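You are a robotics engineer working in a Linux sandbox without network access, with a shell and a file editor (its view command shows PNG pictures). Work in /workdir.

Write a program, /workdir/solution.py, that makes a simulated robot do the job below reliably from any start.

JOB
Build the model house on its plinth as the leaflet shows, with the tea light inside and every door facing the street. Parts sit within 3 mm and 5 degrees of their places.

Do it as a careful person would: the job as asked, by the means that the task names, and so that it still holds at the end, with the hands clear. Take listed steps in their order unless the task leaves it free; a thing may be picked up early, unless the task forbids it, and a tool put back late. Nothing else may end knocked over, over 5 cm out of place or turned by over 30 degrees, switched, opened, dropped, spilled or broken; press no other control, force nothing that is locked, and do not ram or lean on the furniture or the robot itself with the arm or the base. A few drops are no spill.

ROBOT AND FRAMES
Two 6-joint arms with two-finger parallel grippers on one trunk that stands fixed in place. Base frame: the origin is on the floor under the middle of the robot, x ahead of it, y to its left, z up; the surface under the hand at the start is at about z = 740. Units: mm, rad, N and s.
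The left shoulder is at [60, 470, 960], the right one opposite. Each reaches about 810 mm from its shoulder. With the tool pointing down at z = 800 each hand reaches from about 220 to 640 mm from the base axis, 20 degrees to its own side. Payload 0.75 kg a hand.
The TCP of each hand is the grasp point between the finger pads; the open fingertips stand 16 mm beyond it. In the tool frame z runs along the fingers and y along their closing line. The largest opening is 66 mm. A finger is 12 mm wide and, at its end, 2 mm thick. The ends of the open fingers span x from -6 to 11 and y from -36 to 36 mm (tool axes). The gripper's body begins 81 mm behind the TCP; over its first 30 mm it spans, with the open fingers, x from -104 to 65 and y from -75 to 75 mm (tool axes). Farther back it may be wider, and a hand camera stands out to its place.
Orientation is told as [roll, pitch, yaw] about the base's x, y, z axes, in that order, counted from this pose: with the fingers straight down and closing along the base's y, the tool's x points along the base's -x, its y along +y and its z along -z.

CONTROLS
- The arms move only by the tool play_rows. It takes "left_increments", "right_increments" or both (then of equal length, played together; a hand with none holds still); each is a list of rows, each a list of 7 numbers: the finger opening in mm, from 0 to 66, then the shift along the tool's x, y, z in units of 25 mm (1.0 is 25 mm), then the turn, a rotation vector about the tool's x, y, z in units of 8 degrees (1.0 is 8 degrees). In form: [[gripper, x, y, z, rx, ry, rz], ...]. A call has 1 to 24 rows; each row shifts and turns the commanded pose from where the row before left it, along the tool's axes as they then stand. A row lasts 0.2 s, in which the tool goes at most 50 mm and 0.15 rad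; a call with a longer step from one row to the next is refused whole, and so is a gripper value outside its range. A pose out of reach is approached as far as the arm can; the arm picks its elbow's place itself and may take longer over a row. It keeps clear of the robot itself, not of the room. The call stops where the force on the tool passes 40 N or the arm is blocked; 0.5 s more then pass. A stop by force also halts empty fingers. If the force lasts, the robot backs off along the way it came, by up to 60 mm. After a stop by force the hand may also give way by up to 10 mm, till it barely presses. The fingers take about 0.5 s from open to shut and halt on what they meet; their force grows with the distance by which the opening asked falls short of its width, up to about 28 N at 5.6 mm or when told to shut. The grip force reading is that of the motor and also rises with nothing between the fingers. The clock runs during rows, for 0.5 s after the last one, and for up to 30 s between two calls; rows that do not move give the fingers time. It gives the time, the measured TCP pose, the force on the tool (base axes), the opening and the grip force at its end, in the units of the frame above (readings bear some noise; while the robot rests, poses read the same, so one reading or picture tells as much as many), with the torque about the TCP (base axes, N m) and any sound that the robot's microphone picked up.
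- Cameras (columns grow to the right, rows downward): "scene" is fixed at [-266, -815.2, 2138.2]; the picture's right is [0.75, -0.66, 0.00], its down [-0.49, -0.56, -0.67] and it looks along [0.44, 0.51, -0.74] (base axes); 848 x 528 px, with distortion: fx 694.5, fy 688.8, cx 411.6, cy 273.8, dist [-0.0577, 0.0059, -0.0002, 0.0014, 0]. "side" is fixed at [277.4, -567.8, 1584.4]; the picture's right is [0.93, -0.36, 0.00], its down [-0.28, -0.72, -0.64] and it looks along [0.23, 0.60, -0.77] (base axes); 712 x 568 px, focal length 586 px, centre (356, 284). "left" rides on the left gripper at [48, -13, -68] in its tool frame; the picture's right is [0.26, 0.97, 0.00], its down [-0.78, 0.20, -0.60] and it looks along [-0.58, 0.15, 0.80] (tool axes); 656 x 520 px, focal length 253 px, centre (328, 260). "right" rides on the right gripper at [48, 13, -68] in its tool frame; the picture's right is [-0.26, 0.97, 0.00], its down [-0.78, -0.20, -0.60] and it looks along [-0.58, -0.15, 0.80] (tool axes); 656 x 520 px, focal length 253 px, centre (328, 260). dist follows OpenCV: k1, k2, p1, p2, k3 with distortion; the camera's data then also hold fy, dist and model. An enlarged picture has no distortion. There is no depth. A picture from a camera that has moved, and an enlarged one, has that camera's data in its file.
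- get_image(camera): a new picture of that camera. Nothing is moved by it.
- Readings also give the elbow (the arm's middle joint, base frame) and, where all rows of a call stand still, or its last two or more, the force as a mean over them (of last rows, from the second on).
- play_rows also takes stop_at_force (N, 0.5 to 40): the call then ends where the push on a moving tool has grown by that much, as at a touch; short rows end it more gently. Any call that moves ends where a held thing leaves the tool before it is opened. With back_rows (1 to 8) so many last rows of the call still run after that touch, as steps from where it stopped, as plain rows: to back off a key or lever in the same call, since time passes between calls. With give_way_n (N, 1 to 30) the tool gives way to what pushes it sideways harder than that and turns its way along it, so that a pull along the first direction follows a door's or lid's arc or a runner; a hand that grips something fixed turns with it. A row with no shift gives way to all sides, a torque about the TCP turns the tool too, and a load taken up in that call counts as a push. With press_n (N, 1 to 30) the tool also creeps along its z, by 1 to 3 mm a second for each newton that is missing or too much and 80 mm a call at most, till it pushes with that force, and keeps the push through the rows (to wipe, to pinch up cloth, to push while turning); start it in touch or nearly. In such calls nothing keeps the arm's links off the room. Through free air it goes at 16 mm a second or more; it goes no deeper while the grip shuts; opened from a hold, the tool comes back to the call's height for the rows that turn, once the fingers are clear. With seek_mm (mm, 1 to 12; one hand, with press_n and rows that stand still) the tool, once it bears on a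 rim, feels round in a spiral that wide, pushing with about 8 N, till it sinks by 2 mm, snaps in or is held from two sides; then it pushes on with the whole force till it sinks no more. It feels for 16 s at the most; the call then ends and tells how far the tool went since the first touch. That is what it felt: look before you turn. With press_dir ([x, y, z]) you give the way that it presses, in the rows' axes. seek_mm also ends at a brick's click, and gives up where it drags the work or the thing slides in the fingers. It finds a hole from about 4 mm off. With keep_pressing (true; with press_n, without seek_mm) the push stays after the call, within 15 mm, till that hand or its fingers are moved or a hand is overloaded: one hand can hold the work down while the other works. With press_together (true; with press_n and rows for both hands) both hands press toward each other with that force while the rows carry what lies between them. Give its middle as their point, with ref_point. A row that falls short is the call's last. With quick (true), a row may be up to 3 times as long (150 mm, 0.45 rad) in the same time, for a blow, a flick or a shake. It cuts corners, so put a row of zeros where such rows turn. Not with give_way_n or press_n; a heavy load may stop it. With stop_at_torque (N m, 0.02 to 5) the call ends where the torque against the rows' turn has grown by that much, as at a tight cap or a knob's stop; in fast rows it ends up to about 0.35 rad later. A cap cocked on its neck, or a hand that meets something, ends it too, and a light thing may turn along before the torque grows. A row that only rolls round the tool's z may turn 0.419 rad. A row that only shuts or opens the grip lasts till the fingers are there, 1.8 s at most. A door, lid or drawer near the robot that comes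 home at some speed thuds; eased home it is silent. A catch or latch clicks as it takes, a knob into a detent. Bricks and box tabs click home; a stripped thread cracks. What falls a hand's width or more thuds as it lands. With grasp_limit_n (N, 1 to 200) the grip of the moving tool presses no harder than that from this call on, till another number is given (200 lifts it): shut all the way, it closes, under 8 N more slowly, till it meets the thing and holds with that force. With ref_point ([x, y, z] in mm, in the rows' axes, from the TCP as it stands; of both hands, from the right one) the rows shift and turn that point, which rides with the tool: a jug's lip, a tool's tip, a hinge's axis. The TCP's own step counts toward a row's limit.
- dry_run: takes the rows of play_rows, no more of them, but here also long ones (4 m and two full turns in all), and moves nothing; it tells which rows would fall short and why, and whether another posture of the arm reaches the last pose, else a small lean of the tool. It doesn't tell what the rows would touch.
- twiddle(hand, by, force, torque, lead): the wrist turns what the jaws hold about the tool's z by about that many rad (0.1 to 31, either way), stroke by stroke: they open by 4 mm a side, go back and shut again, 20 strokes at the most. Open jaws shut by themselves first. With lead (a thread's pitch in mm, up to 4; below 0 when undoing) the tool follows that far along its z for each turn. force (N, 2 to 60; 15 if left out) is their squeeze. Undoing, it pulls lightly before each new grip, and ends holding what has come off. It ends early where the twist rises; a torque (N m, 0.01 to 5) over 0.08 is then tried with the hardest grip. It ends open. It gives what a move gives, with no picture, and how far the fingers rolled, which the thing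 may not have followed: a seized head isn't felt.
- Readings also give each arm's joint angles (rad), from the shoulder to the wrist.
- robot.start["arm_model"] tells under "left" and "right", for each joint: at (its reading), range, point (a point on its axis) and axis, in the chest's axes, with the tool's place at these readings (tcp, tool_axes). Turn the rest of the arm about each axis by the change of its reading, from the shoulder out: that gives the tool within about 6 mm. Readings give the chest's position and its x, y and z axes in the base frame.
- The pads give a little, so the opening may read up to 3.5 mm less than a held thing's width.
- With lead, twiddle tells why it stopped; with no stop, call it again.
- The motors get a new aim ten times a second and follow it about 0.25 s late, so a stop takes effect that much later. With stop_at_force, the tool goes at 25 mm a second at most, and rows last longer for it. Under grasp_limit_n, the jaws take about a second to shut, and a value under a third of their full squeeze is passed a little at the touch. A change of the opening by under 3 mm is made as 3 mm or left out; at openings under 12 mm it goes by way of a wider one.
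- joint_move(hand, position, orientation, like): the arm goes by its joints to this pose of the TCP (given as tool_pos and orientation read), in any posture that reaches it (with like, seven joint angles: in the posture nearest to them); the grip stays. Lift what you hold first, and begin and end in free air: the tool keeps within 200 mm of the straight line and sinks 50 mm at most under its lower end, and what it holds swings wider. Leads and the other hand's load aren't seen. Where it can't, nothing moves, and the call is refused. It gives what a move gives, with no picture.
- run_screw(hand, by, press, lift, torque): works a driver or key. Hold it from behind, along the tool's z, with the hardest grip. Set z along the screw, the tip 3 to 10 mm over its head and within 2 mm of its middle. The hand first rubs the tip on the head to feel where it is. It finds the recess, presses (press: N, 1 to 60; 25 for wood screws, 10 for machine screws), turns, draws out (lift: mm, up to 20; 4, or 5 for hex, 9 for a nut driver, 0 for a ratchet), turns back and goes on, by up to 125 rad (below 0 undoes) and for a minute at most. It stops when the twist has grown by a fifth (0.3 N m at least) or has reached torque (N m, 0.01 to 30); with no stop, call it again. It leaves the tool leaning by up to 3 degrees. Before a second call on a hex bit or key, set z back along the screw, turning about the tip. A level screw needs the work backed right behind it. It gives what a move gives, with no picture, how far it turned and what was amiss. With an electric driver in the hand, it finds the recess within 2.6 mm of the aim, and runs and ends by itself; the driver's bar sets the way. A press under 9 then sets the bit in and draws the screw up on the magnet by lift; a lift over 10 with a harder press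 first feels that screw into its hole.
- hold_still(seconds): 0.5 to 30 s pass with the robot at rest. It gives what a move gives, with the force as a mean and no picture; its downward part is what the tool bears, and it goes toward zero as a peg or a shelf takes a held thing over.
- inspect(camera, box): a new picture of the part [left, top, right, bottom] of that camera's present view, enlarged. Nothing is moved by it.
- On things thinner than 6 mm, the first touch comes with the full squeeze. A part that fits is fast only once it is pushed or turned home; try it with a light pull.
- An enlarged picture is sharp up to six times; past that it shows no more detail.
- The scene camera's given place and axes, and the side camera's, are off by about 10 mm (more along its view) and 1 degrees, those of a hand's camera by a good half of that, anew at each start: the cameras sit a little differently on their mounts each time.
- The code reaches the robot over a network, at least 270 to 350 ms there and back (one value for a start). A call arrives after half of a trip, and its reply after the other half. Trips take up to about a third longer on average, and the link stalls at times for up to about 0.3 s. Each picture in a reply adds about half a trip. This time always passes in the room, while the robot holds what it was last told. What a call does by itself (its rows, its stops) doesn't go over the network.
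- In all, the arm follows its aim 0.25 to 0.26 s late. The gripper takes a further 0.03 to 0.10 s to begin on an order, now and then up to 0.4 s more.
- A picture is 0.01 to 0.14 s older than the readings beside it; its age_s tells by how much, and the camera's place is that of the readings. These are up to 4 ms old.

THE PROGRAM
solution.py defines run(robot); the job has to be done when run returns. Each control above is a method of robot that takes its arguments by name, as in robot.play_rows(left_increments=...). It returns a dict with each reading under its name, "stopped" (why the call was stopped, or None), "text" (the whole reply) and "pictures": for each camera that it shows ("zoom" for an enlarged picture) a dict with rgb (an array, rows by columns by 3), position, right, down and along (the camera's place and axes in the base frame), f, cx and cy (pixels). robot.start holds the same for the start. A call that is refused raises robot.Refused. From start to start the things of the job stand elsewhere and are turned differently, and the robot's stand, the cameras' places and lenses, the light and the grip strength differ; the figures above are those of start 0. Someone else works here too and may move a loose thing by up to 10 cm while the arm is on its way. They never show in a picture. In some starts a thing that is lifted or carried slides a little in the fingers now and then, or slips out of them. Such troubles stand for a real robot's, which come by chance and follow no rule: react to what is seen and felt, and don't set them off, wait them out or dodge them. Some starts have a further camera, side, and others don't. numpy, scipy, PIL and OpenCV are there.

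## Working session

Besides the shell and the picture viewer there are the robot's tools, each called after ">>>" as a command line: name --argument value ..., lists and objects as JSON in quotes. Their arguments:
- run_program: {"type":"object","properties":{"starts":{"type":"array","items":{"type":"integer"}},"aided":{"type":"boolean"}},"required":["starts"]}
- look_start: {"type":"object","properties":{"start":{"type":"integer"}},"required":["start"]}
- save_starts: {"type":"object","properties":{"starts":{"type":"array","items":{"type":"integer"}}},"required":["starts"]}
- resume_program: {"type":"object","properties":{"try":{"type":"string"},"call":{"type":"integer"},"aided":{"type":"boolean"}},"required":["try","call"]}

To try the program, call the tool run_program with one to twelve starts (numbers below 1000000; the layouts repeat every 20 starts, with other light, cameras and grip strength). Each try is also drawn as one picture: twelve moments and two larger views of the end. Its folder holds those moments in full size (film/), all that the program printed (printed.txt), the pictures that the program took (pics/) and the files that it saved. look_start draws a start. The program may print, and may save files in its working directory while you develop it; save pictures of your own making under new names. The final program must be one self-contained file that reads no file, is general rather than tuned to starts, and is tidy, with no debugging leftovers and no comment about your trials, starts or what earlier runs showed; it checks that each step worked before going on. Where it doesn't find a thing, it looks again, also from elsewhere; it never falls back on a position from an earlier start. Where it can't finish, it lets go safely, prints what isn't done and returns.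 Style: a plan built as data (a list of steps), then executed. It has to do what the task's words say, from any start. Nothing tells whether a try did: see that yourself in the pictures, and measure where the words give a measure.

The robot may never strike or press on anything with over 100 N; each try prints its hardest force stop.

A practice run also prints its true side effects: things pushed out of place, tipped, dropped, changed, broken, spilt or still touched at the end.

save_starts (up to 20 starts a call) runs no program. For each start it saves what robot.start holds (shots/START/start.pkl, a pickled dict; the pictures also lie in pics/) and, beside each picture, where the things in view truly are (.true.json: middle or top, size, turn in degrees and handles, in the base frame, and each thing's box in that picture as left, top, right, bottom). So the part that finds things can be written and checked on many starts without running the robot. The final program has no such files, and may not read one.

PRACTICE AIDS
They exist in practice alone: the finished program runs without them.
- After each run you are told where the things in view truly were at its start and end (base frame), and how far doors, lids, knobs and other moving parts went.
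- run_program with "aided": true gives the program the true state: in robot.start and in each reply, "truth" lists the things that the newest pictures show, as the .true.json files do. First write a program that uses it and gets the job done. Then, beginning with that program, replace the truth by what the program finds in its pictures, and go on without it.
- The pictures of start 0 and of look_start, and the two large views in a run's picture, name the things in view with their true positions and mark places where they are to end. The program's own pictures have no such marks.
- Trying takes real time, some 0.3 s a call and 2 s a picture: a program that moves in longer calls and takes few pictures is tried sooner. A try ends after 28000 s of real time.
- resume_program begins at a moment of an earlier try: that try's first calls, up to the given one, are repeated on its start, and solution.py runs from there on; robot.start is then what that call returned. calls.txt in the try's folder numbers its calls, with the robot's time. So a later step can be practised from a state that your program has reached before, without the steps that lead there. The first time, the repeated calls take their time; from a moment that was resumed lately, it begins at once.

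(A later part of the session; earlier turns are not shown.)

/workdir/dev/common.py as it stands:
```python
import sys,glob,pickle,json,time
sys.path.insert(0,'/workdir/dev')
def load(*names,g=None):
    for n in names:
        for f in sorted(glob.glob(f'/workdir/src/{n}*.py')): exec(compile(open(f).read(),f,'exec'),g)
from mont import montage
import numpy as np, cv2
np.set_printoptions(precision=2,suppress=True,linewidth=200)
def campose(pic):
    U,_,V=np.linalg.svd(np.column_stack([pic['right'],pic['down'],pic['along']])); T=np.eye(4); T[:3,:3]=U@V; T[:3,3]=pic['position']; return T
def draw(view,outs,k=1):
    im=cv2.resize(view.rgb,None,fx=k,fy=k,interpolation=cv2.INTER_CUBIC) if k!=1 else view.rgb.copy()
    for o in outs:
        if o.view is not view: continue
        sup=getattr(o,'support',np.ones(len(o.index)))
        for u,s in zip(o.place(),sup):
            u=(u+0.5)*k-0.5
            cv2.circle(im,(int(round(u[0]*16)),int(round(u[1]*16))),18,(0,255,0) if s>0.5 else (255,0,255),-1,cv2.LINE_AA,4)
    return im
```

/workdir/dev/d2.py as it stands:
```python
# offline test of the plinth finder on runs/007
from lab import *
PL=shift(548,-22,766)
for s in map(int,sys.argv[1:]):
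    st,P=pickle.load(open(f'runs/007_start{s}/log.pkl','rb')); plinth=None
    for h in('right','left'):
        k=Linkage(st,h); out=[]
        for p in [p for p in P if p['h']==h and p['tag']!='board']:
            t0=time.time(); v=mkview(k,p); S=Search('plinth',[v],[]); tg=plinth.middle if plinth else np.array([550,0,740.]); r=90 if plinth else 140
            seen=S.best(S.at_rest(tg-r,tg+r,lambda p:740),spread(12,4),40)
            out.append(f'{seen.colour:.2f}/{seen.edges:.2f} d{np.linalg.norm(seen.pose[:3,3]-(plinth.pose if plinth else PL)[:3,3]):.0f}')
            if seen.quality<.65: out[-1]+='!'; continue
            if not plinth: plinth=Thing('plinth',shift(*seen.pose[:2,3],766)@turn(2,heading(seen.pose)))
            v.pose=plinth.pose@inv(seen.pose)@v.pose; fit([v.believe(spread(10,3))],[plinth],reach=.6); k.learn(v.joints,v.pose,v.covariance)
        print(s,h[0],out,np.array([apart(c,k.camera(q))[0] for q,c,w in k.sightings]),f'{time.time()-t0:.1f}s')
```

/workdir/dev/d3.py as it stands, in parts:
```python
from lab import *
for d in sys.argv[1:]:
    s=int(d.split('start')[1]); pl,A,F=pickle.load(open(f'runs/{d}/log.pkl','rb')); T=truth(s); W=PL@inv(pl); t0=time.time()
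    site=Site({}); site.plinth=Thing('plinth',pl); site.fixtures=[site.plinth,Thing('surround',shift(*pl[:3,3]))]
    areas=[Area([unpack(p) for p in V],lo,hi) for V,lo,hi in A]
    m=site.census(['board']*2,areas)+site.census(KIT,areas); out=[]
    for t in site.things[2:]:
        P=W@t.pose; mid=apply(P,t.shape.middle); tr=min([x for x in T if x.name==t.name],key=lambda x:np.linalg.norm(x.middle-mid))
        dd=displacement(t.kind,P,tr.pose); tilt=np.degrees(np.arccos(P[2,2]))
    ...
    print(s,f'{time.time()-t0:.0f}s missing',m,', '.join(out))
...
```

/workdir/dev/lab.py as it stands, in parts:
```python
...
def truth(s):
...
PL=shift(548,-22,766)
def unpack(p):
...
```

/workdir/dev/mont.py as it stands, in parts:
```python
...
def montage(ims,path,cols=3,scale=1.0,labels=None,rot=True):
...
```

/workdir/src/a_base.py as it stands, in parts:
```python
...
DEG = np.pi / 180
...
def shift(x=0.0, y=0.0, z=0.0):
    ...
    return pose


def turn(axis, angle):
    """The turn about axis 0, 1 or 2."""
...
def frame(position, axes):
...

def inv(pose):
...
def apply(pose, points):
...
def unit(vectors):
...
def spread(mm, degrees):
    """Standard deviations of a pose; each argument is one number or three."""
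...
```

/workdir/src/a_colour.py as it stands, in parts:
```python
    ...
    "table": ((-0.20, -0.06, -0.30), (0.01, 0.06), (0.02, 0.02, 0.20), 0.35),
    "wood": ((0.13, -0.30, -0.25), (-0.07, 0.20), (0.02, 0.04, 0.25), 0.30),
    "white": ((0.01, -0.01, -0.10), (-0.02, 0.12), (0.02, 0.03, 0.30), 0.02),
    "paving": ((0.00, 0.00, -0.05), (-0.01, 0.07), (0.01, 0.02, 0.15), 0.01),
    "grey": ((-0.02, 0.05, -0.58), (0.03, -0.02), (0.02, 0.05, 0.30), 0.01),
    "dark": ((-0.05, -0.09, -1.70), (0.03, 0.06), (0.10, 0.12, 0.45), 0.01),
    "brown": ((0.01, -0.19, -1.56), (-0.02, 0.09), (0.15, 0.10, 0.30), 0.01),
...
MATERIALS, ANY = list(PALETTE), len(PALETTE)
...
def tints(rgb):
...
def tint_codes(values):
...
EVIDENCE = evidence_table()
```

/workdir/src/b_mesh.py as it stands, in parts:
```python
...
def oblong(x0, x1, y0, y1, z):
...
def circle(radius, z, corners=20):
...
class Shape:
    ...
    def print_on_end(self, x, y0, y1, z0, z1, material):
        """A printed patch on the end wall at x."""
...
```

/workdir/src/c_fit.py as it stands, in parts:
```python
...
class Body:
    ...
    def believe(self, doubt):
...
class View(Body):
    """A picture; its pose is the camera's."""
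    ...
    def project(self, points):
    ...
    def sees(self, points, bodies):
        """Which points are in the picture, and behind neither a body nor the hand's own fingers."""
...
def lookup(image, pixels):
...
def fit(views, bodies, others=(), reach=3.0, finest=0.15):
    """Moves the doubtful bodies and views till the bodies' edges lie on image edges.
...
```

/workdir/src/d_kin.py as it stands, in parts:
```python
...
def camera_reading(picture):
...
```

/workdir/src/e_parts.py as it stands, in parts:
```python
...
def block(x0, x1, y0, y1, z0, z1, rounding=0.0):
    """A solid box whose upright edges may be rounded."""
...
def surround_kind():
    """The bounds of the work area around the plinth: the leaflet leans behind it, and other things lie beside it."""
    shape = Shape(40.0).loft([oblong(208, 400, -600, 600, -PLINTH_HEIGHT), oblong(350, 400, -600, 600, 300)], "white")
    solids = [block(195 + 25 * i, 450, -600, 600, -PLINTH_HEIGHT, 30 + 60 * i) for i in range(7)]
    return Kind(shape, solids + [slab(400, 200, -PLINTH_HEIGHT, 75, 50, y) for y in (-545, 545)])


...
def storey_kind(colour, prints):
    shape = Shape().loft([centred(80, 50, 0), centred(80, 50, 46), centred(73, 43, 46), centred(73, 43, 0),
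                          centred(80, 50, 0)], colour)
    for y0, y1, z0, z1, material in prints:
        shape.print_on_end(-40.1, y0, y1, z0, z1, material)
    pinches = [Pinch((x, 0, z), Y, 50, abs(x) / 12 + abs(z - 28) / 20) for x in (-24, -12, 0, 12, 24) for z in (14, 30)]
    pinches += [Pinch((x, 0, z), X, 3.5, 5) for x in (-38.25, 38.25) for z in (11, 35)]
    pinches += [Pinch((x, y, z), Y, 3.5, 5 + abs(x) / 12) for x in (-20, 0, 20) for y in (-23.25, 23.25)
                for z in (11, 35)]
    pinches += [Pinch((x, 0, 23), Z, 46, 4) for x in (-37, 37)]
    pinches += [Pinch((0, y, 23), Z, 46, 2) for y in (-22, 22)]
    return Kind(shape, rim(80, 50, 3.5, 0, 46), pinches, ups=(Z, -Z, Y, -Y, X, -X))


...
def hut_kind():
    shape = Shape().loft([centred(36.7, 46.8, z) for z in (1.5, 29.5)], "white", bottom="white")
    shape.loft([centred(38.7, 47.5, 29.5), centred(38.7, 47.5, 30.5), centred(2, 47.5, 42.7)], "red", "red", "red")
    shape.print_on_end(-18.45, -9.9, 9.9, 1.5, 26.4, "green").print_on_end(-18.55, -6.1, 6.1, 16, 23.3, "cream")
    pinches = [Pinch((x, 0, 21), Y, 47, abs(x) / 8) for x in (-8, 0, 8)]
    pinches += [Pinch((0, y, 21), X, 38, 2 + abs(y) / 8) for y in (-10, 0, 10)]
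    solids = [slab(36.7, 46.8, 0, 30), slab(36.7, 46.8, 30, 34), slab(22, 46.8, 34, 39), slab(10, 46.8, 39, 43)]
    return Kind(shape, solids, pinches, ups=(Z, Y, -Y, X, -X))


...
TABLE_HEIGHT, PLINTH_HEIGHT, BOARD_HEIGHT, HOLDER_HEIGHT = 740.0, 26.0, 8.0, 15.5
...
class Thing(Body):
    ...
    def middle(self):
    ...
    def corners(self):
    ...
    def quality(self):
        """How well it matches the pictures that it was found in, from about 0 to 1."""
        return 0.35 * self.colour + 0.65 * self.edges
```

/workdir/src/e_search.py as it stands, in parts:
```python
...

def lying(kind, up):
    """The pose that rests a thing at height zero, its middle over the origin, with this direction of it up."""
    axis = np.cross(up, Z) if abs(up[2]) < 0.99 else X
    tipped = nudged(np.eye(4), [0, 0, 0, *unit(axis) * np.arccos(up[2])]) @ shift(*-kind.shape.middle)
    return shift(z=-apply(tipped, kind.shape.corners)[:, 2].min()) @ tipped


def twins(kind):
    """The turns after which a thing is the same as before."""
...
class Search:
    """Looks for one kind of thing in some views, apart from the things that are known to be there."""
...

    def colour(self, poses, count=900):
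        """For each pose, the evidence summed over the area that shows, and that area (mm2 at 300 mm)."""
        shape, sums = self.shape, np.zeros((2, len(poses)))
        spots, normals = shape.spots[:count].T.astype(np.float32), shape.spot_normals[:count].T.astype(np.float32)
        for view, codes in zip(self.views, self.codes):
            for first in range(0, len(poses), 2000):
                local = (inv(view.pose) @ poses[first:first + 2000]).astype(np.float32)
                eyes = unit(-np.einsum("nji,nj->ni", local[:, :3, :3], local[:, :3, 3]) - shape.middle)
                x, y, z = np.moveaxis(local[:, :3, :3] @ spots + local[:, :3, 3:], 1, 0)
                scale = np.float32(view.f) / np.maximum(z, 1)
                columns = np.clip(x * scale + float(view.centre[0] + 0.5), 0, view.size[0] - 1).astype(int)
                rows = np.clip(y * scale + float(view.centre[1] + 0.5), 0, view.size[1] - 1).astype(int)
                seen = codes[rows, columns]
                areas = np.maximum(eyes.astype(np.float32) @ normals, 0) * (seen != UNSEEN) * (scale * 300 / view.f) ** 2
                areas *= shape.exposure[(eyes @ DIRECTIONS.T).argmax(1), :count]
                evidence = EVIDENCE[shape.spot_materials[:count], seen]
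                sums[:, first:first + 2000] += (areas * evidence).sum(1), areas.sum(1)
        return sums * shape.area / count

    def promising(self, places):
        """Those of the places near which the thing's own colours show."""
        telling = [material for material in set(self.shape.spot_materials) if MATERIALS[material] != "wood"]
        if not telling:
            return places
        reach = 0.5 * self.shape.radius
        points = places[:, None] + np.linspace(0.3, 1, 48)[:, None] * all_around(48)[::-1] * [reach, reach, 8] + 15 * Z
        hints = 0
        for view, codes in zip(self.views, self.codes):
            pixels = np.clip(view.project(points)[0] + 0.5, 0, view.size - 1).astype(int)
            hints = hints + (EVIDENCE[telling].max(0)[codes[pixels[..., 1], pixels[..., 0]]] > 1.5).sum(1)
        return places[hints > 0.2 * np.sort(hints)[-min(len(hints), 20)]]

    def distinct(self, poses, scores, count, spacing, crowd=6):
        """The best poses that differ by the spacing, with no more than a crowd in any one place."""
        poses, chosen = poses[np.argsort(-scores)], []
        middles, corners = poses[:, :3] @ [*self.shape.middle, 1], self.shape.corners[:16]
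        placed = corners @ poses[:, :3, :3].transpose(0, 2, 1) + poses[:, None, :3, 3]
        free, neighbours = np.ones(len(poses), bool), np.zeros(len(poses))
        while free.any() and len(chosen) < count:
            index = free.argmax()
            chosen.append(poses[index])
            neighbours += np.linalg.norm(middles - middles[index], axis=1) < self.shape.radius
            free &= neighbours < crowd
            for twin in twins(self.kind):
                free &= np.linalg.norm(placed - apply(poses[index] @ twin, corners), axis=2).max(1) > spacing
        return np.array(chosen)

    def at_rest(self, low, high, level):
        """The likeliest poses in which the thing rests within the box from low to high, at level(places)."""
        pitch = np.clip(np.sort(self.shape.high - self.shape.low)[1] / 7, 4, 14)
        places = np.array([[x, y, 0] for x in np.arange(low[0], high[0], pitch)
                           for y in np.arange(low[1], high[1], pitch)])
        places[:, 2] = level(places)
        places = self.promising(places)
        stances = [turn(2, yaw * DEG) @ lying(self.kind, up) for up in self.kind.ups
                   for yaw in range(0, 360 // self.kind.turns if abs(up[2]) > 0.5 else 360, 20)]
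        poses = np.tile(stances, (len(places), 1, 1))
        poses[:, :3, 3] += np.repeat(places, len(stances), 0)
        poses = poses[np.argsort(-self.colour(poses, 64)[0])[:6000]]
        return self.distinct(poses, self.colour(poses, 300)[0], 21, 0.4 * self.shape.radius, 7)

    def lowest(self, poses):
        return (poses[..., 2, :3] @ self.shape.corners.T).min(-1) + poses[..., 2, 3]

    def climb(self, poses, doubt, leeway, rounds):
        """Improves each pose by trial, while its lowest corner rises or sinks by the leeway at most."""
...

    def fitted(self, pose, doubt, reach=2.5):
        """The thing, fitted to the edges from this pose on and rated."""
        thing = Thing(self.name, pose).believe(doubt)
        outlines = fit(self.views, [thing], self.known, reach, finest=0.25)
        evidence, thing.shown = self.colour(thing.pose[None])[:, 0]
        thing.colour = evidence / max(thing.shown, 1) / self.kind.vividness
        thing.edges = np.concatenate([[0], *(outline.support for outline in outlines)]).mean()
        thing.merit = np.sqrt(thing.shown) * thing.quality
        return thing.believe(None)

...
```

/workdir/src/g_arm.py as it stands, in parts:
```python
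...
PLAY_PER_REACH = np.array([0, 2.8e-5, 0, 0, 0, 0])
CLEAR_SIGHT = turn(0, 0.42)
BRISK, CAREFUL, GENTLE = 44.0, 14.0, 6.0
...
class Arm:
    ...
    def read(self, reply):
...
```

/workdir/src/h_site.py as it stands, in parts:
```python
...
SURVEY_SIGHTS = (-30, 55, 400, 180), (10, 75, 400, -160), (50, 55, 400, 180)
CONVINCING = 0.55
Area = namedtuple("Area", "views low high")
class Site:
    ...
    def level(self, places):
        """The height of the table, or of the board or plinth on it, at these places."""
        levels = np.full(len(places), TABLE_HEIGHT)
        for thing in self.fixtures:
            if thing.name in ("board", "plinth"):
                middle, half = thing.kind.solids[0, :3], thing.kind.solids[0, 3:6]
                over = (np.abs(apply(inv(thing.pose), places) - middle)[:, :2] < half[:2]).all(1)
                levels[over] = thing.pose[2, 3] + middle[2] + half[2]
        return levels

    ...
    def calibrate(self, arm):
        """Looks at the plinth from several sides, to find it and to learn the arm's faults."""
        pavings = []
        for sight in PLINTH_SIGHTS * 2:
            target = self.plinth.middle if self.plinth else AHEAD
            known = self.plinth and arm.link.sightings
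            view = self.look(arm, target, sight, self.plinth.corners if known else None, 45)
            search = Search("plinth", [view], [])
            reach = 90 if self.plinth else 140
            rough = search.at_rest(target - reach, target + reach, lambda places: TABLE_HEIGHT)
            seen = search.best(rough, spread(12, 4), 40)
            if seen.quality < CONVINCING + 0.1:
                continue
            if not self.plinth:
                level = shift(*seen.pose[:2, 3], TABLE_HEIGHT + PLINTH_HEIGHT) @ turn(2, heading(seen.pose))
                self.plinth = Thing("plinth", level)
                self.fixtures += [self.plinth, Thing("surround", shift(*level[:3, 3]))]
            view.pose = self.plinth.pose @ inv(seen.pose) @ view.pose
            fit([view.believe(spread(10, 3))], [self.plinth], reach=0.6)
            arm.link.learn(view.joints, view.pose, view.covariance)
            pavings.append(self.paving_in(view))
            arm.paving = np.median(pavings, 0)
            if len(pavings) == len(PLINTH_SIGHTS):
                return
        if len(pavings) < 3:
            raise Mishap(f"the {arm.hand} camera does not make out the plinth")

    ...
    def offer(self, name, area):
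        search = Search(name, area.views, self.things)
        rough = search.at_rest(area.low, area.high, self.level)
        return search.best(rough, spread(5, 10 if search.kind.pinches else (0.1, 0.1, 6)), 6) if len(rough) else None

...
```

View /tmp/v.png

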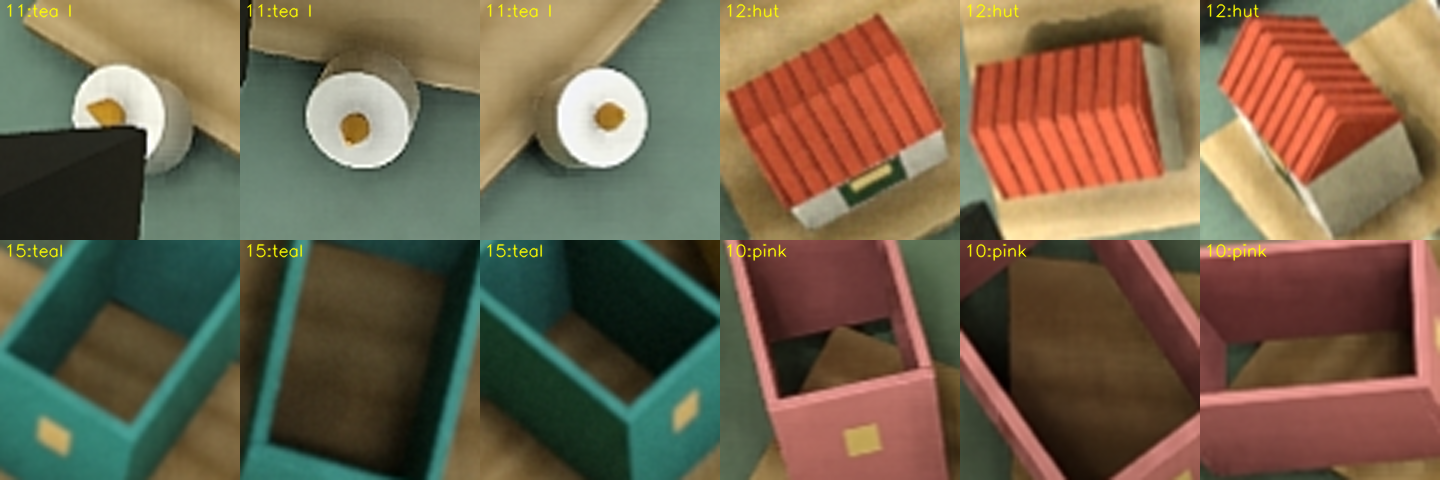

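```bash
cd /workdir; cat > dev/l3.py <<'E'
from lab import *
rows=[]; walls={}
for s in (5,10,11,12,15):
    pl,A,F=pickle.load(open(f'runs/008_start{s}/log.pkl','rb')); W=pl@inv(PL); T=truth(s)
    for t in T: t.pose=W@t.pose
    P=Thing('plinth',pl); P.tilt=0; T.append(P)
    for V,lo,hi in A:
        V=[unpack(p) for p in V]
        for t in T:
            if t.tilt>4 or not(lo[1]-60<t.middle[1]<hi[1]+60): continue
            fit(V,[t.believe(spread(2,2))],[x for x in T if x is not t],1.5,.3); t.believe(None)
            X_=apply(t.pose,t.shape.spots); N=t.shape.spot_normals@t.pose[:3,:3].T
            for v in V:
                m=(unit(v.pose[:3,3]-X_)*N).sum(1)>.25; m[m]=v.sees(X_[m]+.03*N[m],T)
                if m.sum()>2: rows.append(np.column_stack([tints(lookup(cv2.GaussianBlur(v.rgb,(0,0),.6),v.project(X_[m])[0][None])[0])-v.paving,t.shape.spot_materials[m],N[m,2]]))
                if 'storey' in t.name or t.name=='hut':
                    for x in (-1,1):
                        c=unit(v.pose[:3,3]-t.middle)@t.pose[:3,0]*x; h=40 if t.name!='hut' else 18.4
                        if c>walls.get((t.name,x),(0,))[0]:
                            g=np.array([[[x*h,y,z] for y in np.arange(-28,28,.25)] for z in np.arange(50,-2,-.25)]); walls[t.name,x]=c,lookup(v.rgb,v.project(apply(t.pose,g))[0])
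S=np.concatenate(rows)
for i,m in enumerate(MATERIALS):
    o=f'{m:7}'
    for sel in (S[:,4]>.5,S[:,4]<=.5):
        a=S[(S[:,3]==i)&sel,:3]
        if len(a)>20: q=np.percentile(a,[16,50,84],axis=0); o+=f' {len(a):5} {q[1]} {(q[2]-q[0])/2} ev {EVIDENCE[i,tint_codes(a)].mean():.1f} |'
        else: o+=' -|'
    print(o)
montage([w[1] for k,w in sorted(walls.items())],'/tmp/v.png',8,1,rot=False)
E
python3 dev/l3.py
```

```text
table   -| -|
wood    20779 [ 0.14 -0.3  -0.26] [0.02 0.06 0.2 ] ev 1.1 |  4119 [ 0.19 -0.39 -0.65] [0.03 0.08 0.19] ev 1.0 |
white    5735 [-0.    0.01  0.03] [0.01 0.02 0.2 ] ev 2.4 |  1730 [ 0.04 -0.07 -0.29] [0.06 0.09 0.29] ev 1.6 |
paving  -| -|
grey      637 [-0.01  0.02 -0.26] [0.02 0.03 0.12] ev 2.1 |  1033 [-0.    0.   -0.54] [0.02 0.05 0.22] ev 2.0 |
dark     1564 [-0.13 -0.06 -1.13] [0.1  0.08 0.32] ev 1.4 |  2517 [-0.12 -0.09 -1.36] [0.09 0.06 0.24] ev 1.8 |
brown   -| -|
steel    1258 [ 0.01 -0.1  -0.45] [0.07 0.15 0.42] ev 1.8 |   853 [ 0.07 -0.15 -0.61] [0.13 0.14 0.13] ev 0.8 |
yellow    465 [ 0.15 -0.95 -0.22] [0.01 0.1  0.07] ev 2.5 |  3555 [ 0.22 -1.18 -0.83] [0.04 0.17 0.4 ] ev 2.3 |
teal      433 [-0.7   0.02 -0.35] [0.07 0.02 0.1 ] ev 2.5 |  3137 [-0.78 -0.01 -1.08] [0.13 0.12 0.48] ev 2.2 |
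pink      246 [ 0.39  0.09 -0.07] [0.03 0.02 0.12] ev 2.5 |  2022 [ 0.49  0.08 -0.59] [0.06 0.04 0.33] ev 2.4 |
cream   -|   592 [ 0.12 -0.41 -0.29] [0.04 0.09 0.21] ev 1.9 |
green   -|   314 [-0.33 -0.42 -1.36] [0.23 0.17 0.36] ev 1.9 |
leaf     2926 [-0.4  -0.77 -1.02] [0.44 0.34 0.3 ] ev 1.6 |   419 [-0.17 -0.86 -1.18] [0.38 0.17 0.22] ev 1.8 |
clay      766 [ 0.34 -0.43 -0.84] [0.21 0.16 0.37] ev 0.6 |  1447 [ 0.6  -0.39 -0.92] [0.08 0.05 0.16] ev 2.4 |
red      1500 [ 0.8  -0.32 -0.8 ] [0.07 0.04 0.21] ev 2.4 |   171 [ 0.57 -0.43 -0.98] [0.24 0.52 0.32] ev -0.2 |
blue      646 [-0.31  0.48 -0.81] [0.18 0.16 0.39] ev 1.9 |   579 [-0.21  0.4  -0.96] [0.18 0.18 0.35] ev 1.9 |
flame   -|   159 [ 0.22 -0.59 -0.32] [0.06 0.33 0.23] ev 1.6 |
```

View /tmp/v.png

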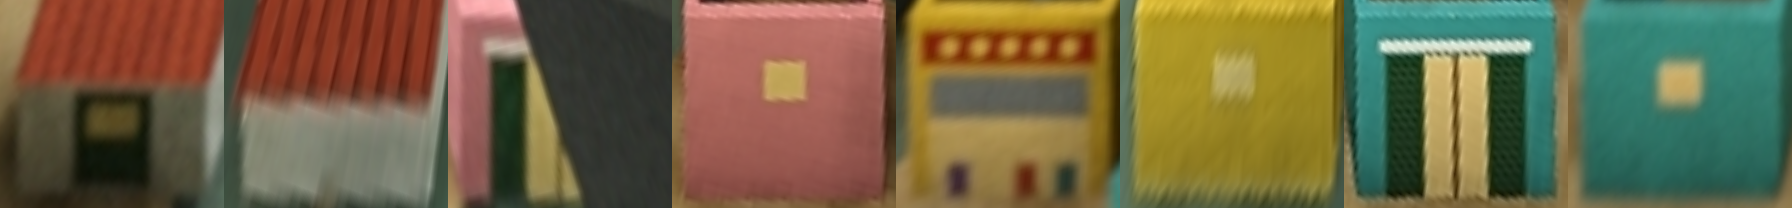

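```bash
cd /workdir; python3 - <<'E'
p='src/a_colour.py'; s=open(p).read()
s=s.replace('"white": ((0.01, -0.01, -0.10), (-0.02, 0.12), (0.02, 0.03, 0.30), 0.02)','"white": ((0.02, -0.03, -0.20), (-0.05, 0.15), (0.03, 0.04, 0.40), 0.02)')
s=s.replace('"dark": ((-0.05, -0.09, -1.70), (0.03, 0.06), (0.10, 0.12, 0.45), 0.01)','"dark": ((-0.10, -0.08, -1.35), (0.03, 0.06), (0.09, 0.08, 0.40), 0.01)')
s=s.replace('(0.02, 0.04, 0.25), 0.30)','(0.02, 0.05, 0.28), 0.30)').replace('"grey": ((-0.02, 0.05, -0.58)','"grey": ((-0.01, 0.03, -0.50)')
open(p,'w').write(s)
p='src/e_parts.py'; s=open(p).read()
s=s.replace('''        shape.print_on_end(-40.1, y0, y1, z0, z1, material)
''','''        shape.print_on_end(-40.1, y0, y1, z0, z1, material)
    shape.print_on_end(40.1, -5.2, 5.2, 24.8, 35, "cream")
''').replace("-9.9, 9.9, 1.5, 26.4,","-9.6, 9.6, 2.5, 26.5,").replace("-6.1, 6.1, 16, 23.3","-6.3, 6.3, 15.7, 23.6")
s=s.replace('''        return 0.35 * self.colour + 0.65 * self.edges''','''        return 0.3 * self.colour + 0.7 * self.edges''')
open(p,'w').write(s)
p='src/b_mesh.py'; s=open(p).read()
s=s.replace("count=900","count=3000")
open(p,'w').write(s)
p='src/g_arm.py'; s=open(p).read()
s=s.replace("turn(0, 0.42)","turn(0, 0.36)")
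open(p,'w').write(s)
p='src/e_search.py'; s=open(p).read()
s=s.replace("def colour(self, poses, count=900)","def colour(self, poses, count)")
a=s.index("    def fitted")
s=s[:a]+'''    def fitted(self, pose, doubt=spread(4, 6), reach=2.5):
        """The thing, fitted to the edges from this pose on and rated. Standing upright is a little likelier."""
        thing = Thing(self.name, pose).believe(doubt)
        outlines = fit(self.views, [thing], self.known, reach, finest=0.25)
        evidence, shown = self.colour(thing.pose[None], len(self.shape.spots))[:, 0]
        support = np.concatenate([[0], *(outline.support for outline in outlines)])
        thing.colour, thing.edges = evidence / max(shown, 1) / self.kind.vividness, support.mean()
        thing.merit = evidence + 6 * self.shape.spacing * (support - 0.45).sum() + 0.07 * shown * thing.pose[2, 2]
        return thing.believe(None)

    def best(self, poses, doubt, leeway):
        """The best thing that comes of these rough poses."""
        poses = self.distinct(*self.climb(poses, doubt, leeway, 14), 6, 5, 2)
        return self.right_way_round(max(map(self.fitted, poses), key=lambda thing: thing.merit))

    def right_way_round(self, thing):
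        """The thing, or a better one among the poses that take up about the same room."""
        middle, size = shift(*self.shape.middle), self.shape.high - self.shape.low
        poses = [thing.pose @ middle @ quarter @ inv(middle) for quarter in QUARTER_TURNS
                 if np.abs(np.abs(quarter[:3, :3]) @ size / size - 1).max() < 0.3]
        poses = self.distinct(*self.climb(np.array(poses), spread(2.5, 4), 5, 7), 7, 4, 7)
        return max([thing, *map(self.fitted, poses)], key=lambda thing: thing.merit)
'''
s=s.replace('''def lying(kind, up):''','''QUARTER_TURNS = [frame(np.zeros(3), axes) for axes in Rotation.create_group("O").as_matrix()]


def lying(kind, up):''')
open(p,'w').write(s)
p='src/h_site.py'; s=open(p).read()
s=s.replace("levels = np.full(len(places), TABLE_HEIGHT)","levels = np.full(len(places), TABLE_HEIGHT + (BOARD_HEIGHT / 2 if self.unexplored else 0))")
open(p,'w').write(s)
E
sed -i "s/m=site.census(\['board'\]\*2,areas)+site.census(KIT,areas)/m=site.census(KIT,areas)+site.census(['board']*2,areas)/" dev/d3.py
(python3 dev/d3.py 008_start5 008_start10 008_start11 > /tmp/a.txt &  python3 dev/d3.py 008_start12 008_start15 > /tmp/b.txt; wait); cat /tmp/a.txt /tmp/b.txt
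```

```text
5 79s missing [] board 0.96/0.76, board 0.96/0.75, pink  0.95/0.81, roof 1.05/0.70, tea l 0.96/0.73, teal  0.82/0.78, shop  0.86/0.75, hut 0.77/0.73, lamp 0.72/0.72, troug 0.67/0.68, tank 0.69/0.66, floor 0.78/0.60, floor 0.78/0.59, troug 0.62/0.64
10 89s missing [] board 0.95/0.76, board 0.96/0.76, pink  0.98/0.83, shop  0.91/0.80, teal  0.85/0.82, roof 1.06/0.70, tea l 0.77/0.81, hut 0.87/0.70, lamp 0.69/0.73 BAD([0.18 0.4  0.36] d7 tilt 0/0), floor 0.82/0.63, troug 0.68/0.67, floor 0.79/0.61, troug 0.63/0.67, tank 0.58/0.67
11 57s missing [] board 0.96/0.71, board 0.95/0.71, shop  0.92/0.84, teal  0.86/0.83, pink  0.95/0.76, roof 1.06/0.71, hut 0.78/0.75, lamp 0.74/0.73, troug 0.72/0.69, troug 0.73/0.70, floor 0.80/0.64, floor 0.82/0.63, tank 0.54/0.67, tea l 0.91/0.41 BAD([ 271.33 -227.36   -0.42] d371 tilt 110/22)
12 85s missing [] board 0.95/0.74, board 0.96/0.74, roof 1.06/0.75, teal  0.92/0.79, tea l 0.83/0.83, pink  0.93/0.76, shop  0.87/0.78 BAD([ 0.2   0.36 -0.27] d95 tilt 0/0), hut 0.90/0.75, lamp 0.77/0.74 BAD([0.31 0.54 0.44] d7 tilt 0/0), troug 0.85/0.67, tank 0.66/0.70, floor 0.80/0.63, floor 0.80/0.65, troug 0.66/0.64
15 98s missing [] board 0.94/0.73, board 0.94/0.71, roof 1.04/0.77, pink  0.96/0.74, tea l 0.88/0.76, teal  0.88/0.75, hut 0.89/0.71, shop  0.70/0.76, lamp 0.74/0.73, tank 0.63/0.72, floor 0.79/0.65, floor 0.78/0.63, troug 0.57/0.61, troug 0.55/0.59
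```

```bash
cd /workdir; python3 - <<'E'
p='src/e_search.py'; s=open(p).read()
old=s[s.index("    def best(self"):s.index("    def right_way_round")]
s=s.replace(old,'''    def best(self, poses, doubt, leeway):
        """The best thing that comes of these rough poses, if any is at all like it."""
        if not len(poses):
            return None
        poses = self.distinct(*self.climb(poses, doubt, leeway, 14), 7, 5, 2)
        evidence, shown = self.colour(poses, 900)
        things = [self.fitted(pose) for pose in poses[evidence > 0.35 * self.kind.vividness * shown]]
        thing = max(things, key=lambda thing: thing.merit * thing.edges, default=None)
        return self.right_way_round(thing) if thing and thing.quality > 0.45 else None

''')
open(p,'w').write(s)
p='src/e_parts.py'; s=open(p).read()
s=s.replace("oblong(208, 400, -600, 600, -PLINTH_HEIGHT), oblong(350, 400","oblong(198, 400, -600, 600, -PLINTH_HEIGHT), oblong(330, 400")
open(p,'w').write(s)
p='src/h_site.py'; s=open(p).read()
s=s.replace(" if len(rough) else None","").replace("if seen.quality < CONVINCING + 0.1:","if not seen or seen.quality < CONVINCING + 0.1:").replace("CONVINCING = 0.55","CONVINCING = 0.56")
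open(p,'w').write(s)
E
python3 -m cProfile -s tottime dev/d3.py 008_start11 | head -16 | cut -c1-330
```

```text
11 43s missing [] board 0.96/0.71, board 0.95/0.71, shop  0.92/0.84, teal  0.86/0.83, pink  0.95/0.77, roof 1.07/0.71, hut 0.78/0.75, lamp 0.73/0.74, troug 0.72/0.69, troug 0.73/0.70, floor 0.80/0.64, floor 0.82/0.62, tank 0.54/0.67, tea l 0.98/0.39 BAD([ 283.62 -472.35  -13.53] d554 tilt 164/22)
         8409265 function calls (8394534 primitive calls) in 44.012 seconds

   Ordered by: internal time

   ncalls  tottime  percall  cumtime  percall filename:lineno(function)
      962   17.109    0.018   21.954    0.023 e_search.py:45(colour)
   267724    8.105    0.000    8.105    0.000 {method 'reduce' of 'numpy.ufunc' objects}
    29180    1.580    0.000    3.645    0.000 b_mesh.py:117(hides)
    42270    1.370    0.000    1.370    0.000 _methods.py:98(_clip)
    54211    1.239    0.000    1.239    0.000 c_fit.py:28(project)
   103442    1.148    0.000    6.826    0.000 _linalg.py:2623(norm)
   123860    1.111    0.000    1.111    0.000 {method 'astype' of 'numpy.ndarray' objects}
       87    0.902    0.010    7.826    0.090 e_search.py:77(distinct)
      260    0.582    0.002   11.191    0.043 c_fit.py:140(fit)
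    22393    0.559    0.000    1.445    0.000 c_fit.py:123(pull)
```

```bash
cd /workdir; cat > dev/d4.py <<'E'
from lab import *
d,n,side=sys.argv[1:4]; s=int(d.split('start')[1]); pl,A,F=pickle.load(open(f'runs/{d}/log.pkl','rb')); W=PL@inv(pl)
site=Site({}); site.plinth=Thing('plinth',pl); site.fixtures=[site.plinth,Thing('surround',shift(*pl[:3,3]))]
V,lo,hi=A[int(side)]; V=[unpack(p) for p in V]; S=Search(n,V,site.things); P=S.at_rest(lo,hi,site.level)
P,sc=S.climb(P,spread(5,10),6,14); P=S.distinct(P,sc,7,5,2)
for p in P:
    t=S.fitted(p); print(apply(W,t.middle),np.degrees(np.arccos(t.pose[2,2])).round(),S.colour(t.pose[None],3000)[:,0],round(t.colour,2),round(t.edges,2),round(t.merit))
E
python3 dev/d4.py 008_start11 "tea light" 1;  python3 dev/d4.py 008_start11 "tea light" 0
```

```text
[712.95  95.35 758.1 ] 107.0 [3399.15 1442.52] 0.94 0.27 2670
[714.88  93.29 756.32] 121.0 [3257.16 1364.38] 0.95 0.28 2648
[721.51 121.4  745.81] 111.0 [3133.16 1507.39] 0.83 0.26 2387
[715.6   68.61 753.07] 117.0 [3264.94 1464.79] 0.89 0.35 2867
[721.76 127.31 757.77] 102.0 [3114.52 1249.89] 1.0 0.34 2671
[715.67  58.05 765.13] 71.0 [3195.67 1330.51] 0.96 0.34 2767
[ 478.75 -333.31  766.96] 169.0 [5340.24 2211.04] 0.97 0.34 4818
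[ 489.1  -334.83  766.6 ] 140.0 [5501.27 2247.07] 0.98 0.3 4804
[ 529.69 -337.32  762.1 ] 139.0 [5206.25 2137.51] 0.97 0.31 4577
[ 518.3  -338.75  765.91] 152.0 [5353.23 2178.44] 0.98 0.32 4741
[ 727.36 -178.25  757.01] 91.0 [3802.99 1547.14] 0.98 0.29 3188
```

```bash
cd /workdir; python3 - <<'E'
p='src/e_search.py'; s=open(p).read()
old=s[s.index("    def promising"):s.index("    def distinct")]
s=s.replace(old,'''    def share_alike(self, places, offsets, codes):
        """For each place, the share of the points around it that show one of the thing's own colours."""
        own = set(self.shape.spot_materials)
        alike = EVIDENCE[list(own - {MATERIALS.index("wood")} or own)].max(0) > 0.8
        pixels = [np.clip(view.project(places[:, None] + offsets)[0] + 0.5, 0, view.size - 1).astype(int)
                  for view in self.views]
        return np.mean([alike[seen[at[..., 1], at[..., 0]]] for seen, at in zip(codes, pixels)], (0, 2))

''')
old=s[s.index("        places = self.promising(places)"):s.index("    def lowest")]
s=s.replace(old,'''        radius = self.shape.radius
        inner = np.concatenate([circle(size * radius, 15, 12) for size in (0.1, 0.25, 0.4, 0.55)])
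        within = self.share_alike(places, inner, self.codes)
        places = places[within > 0.2 * np.sort(within)[-20:][0]]
        alone = (1 - self.share_alike(places, circle(1.25 * radius, 15), [view.codes for view in self.views])) ** 2
        stances = [turn(2, yaw * DEG) @ lying(self.kind, up) for up in self.kind.ups
                   for yaw in range(0, 360 // self.kind.turns if abs(up[2]) > 0.5 else 360, 20)]
        poses, alone = np.tile(stances, (len(places), 1, 1)), np.repeat(alone, len(stances))
        poses[:, :3, 3] += np.repeat(places, len(stances), 0)
        kept = np.argsort(-alone * self.colour(poses, 64)[0])[:4000]
        return self.distinct(poses[kept], alone[kept] * self.colour(poses[kept], 300)[0], 20, 0.4 * radius, 5)

''')
s=s.replace("for twin in twins(self.kind):\n                free &= np.linalg.norm(placed - apply(poses[index] @ twin, corners), axis=2).max(1) > spacing",
"for twin in twins(self.kind):\n                near = np.flatnonzero(free & (np.abs(middles - middles[index]).max(1) < spacing))\n                free[near] = np.abs(placed[near] - apply(poses[index] @ twin, corners)).max((1, 2)) > spacing")
s=s.replace("self.shape.corners[:16]","self.shape.corners[::len(self.shape.corners) // 16 + 1]")
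open(p,'w').write(s)
p='src/h_site.py'; s=open(p).read()
s=s.replace('Thing("surround", shift(*level[:3, 3]))','Thing("surround", level)')
open(p,'w').write(s)
p='src/e_parts.py'; s=open(p).read()
s=s.replace("oblong(198, 400, -600","oblong(190, 400, -600").replace("block(195 + 25 * i","block(188 + 25 * i")
open(p,'w').write(s)
E
sed -i "s/Thing('surround',shift(\*pl\[:3,3\]))/Thing('surround',pl)/" dev/d3.py dev/d4.py
(python3 dev/d3.py 008_start5 008_start10 008_start11 > /tmp/a.txt &  python3 dev/d3.py 008_start12 008_start15 > /tmp/b.txt; python3 dev/d2.py 0 1 2 3 4 5 6 7 8 9 | grep '!'; wait); cat /tmp/a.txt /tmp/b.txt
```

```text
5 54s missing [] board 0.96/0.76, board 0.95/0.77, pink  0.95/0.81, roof 1.05/0.71, tea l 0.95/0.73, teal  0.82/0.78, shop  0.86/0.75, hut 0.77/0.73, lamp 0.74/0.72, troug 0.67/0.68, tank 0.69/0.66, floor 0.78/0.60, floor 0.78/0.59, troug 0.62/0.64
10 64s missing [] board 0.95/0.76, board 0.95/0.75, pink  0.98/0.83, shop  0.91/0.80, teal  0.85/0.82, roof 1.06/0.70, tea l 0.77/0.82, hut 0.87/0.70, lamp 0.67/0.72, floor 0.82/0.63, troug 0.68/0.67, floor 0.79/0.61, troug 0.63/0.67, tank 0.54/0.67
11 58s missing [] board 0.97/0.76, board 0.97/0.73, shop  0.92/0.84, teal  0.86/0.83, pink  0.95/0.77, roof 1.07/0.71, tea l 0.72/0.81, hut 0.78/0.75, lamp 0.73/0.74, troug 0.69/0.69, troug 0.73/0.70, floor 0.80/0.64, floor 0.82/0.63, tank 0.54/0.67
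12 54s missing [] board 0.95/0.74, board 0.95/0.74, roof 1.06/0.75, teal  0.92/0.79, tea l 0.83/0.82, shop  0.87/0.78 BAD([ 0.2   0.36 -0.28] d95 tilt 0/0), pink  0.93/0.76, hut 0.90/0.75, lamp 0.76/0.74, troug 0.85/0.67, tank 0.66/0.70, floor 0.80/0.63, floor 0.80/0.65, troug 0.64/0.64
15 63s missing [] board 0.94/0.73, board 0.94/0.71, roof 1.04/0.77, pink  0.96/0.74, tea l 0.88/0.75, teal  0.88/0.75, hut 0.89/0.71, shop  0.70/0.76, lamp 0.73/0.74 BAD([0.13 0.36 1.4 ] d8 tilt 0/0), floor 0.79/0.65, tank 0.63/0.72, floor 0.78/0.63, troug 0.57/0.61, troug 0.58/0.59
```

```bash
cd /workdir
cat > dev/s5.py <<'E'
from lab import *
st=pickle.load(open('shots/0/start.pkl','rb')); ims=[]
for c in('scene','side'):
    p=st['pictures'][c]; v=View(p,camera_reading(p)); im=v.rgb.copy()
    for x,z,col in((150,830,(255,0,0)),(200,830,(255,255,0)),(200,740,(0,255,255)),(250,740,(255,255,255))):
        for y in range(-600,601,50):
            u=v.project(np.array([[x,y,z]],float))[0][0]; cv2.circle(im,(int(u[0]),int(u[1])),2,col,-1)
    ims.append((255*(im/255)**.6).astype(np.uint8))
montage(ims,'/tmp/v.png',2,1,rot=False)
E
python3 dev/s5.py
```

```text
(no output)
```

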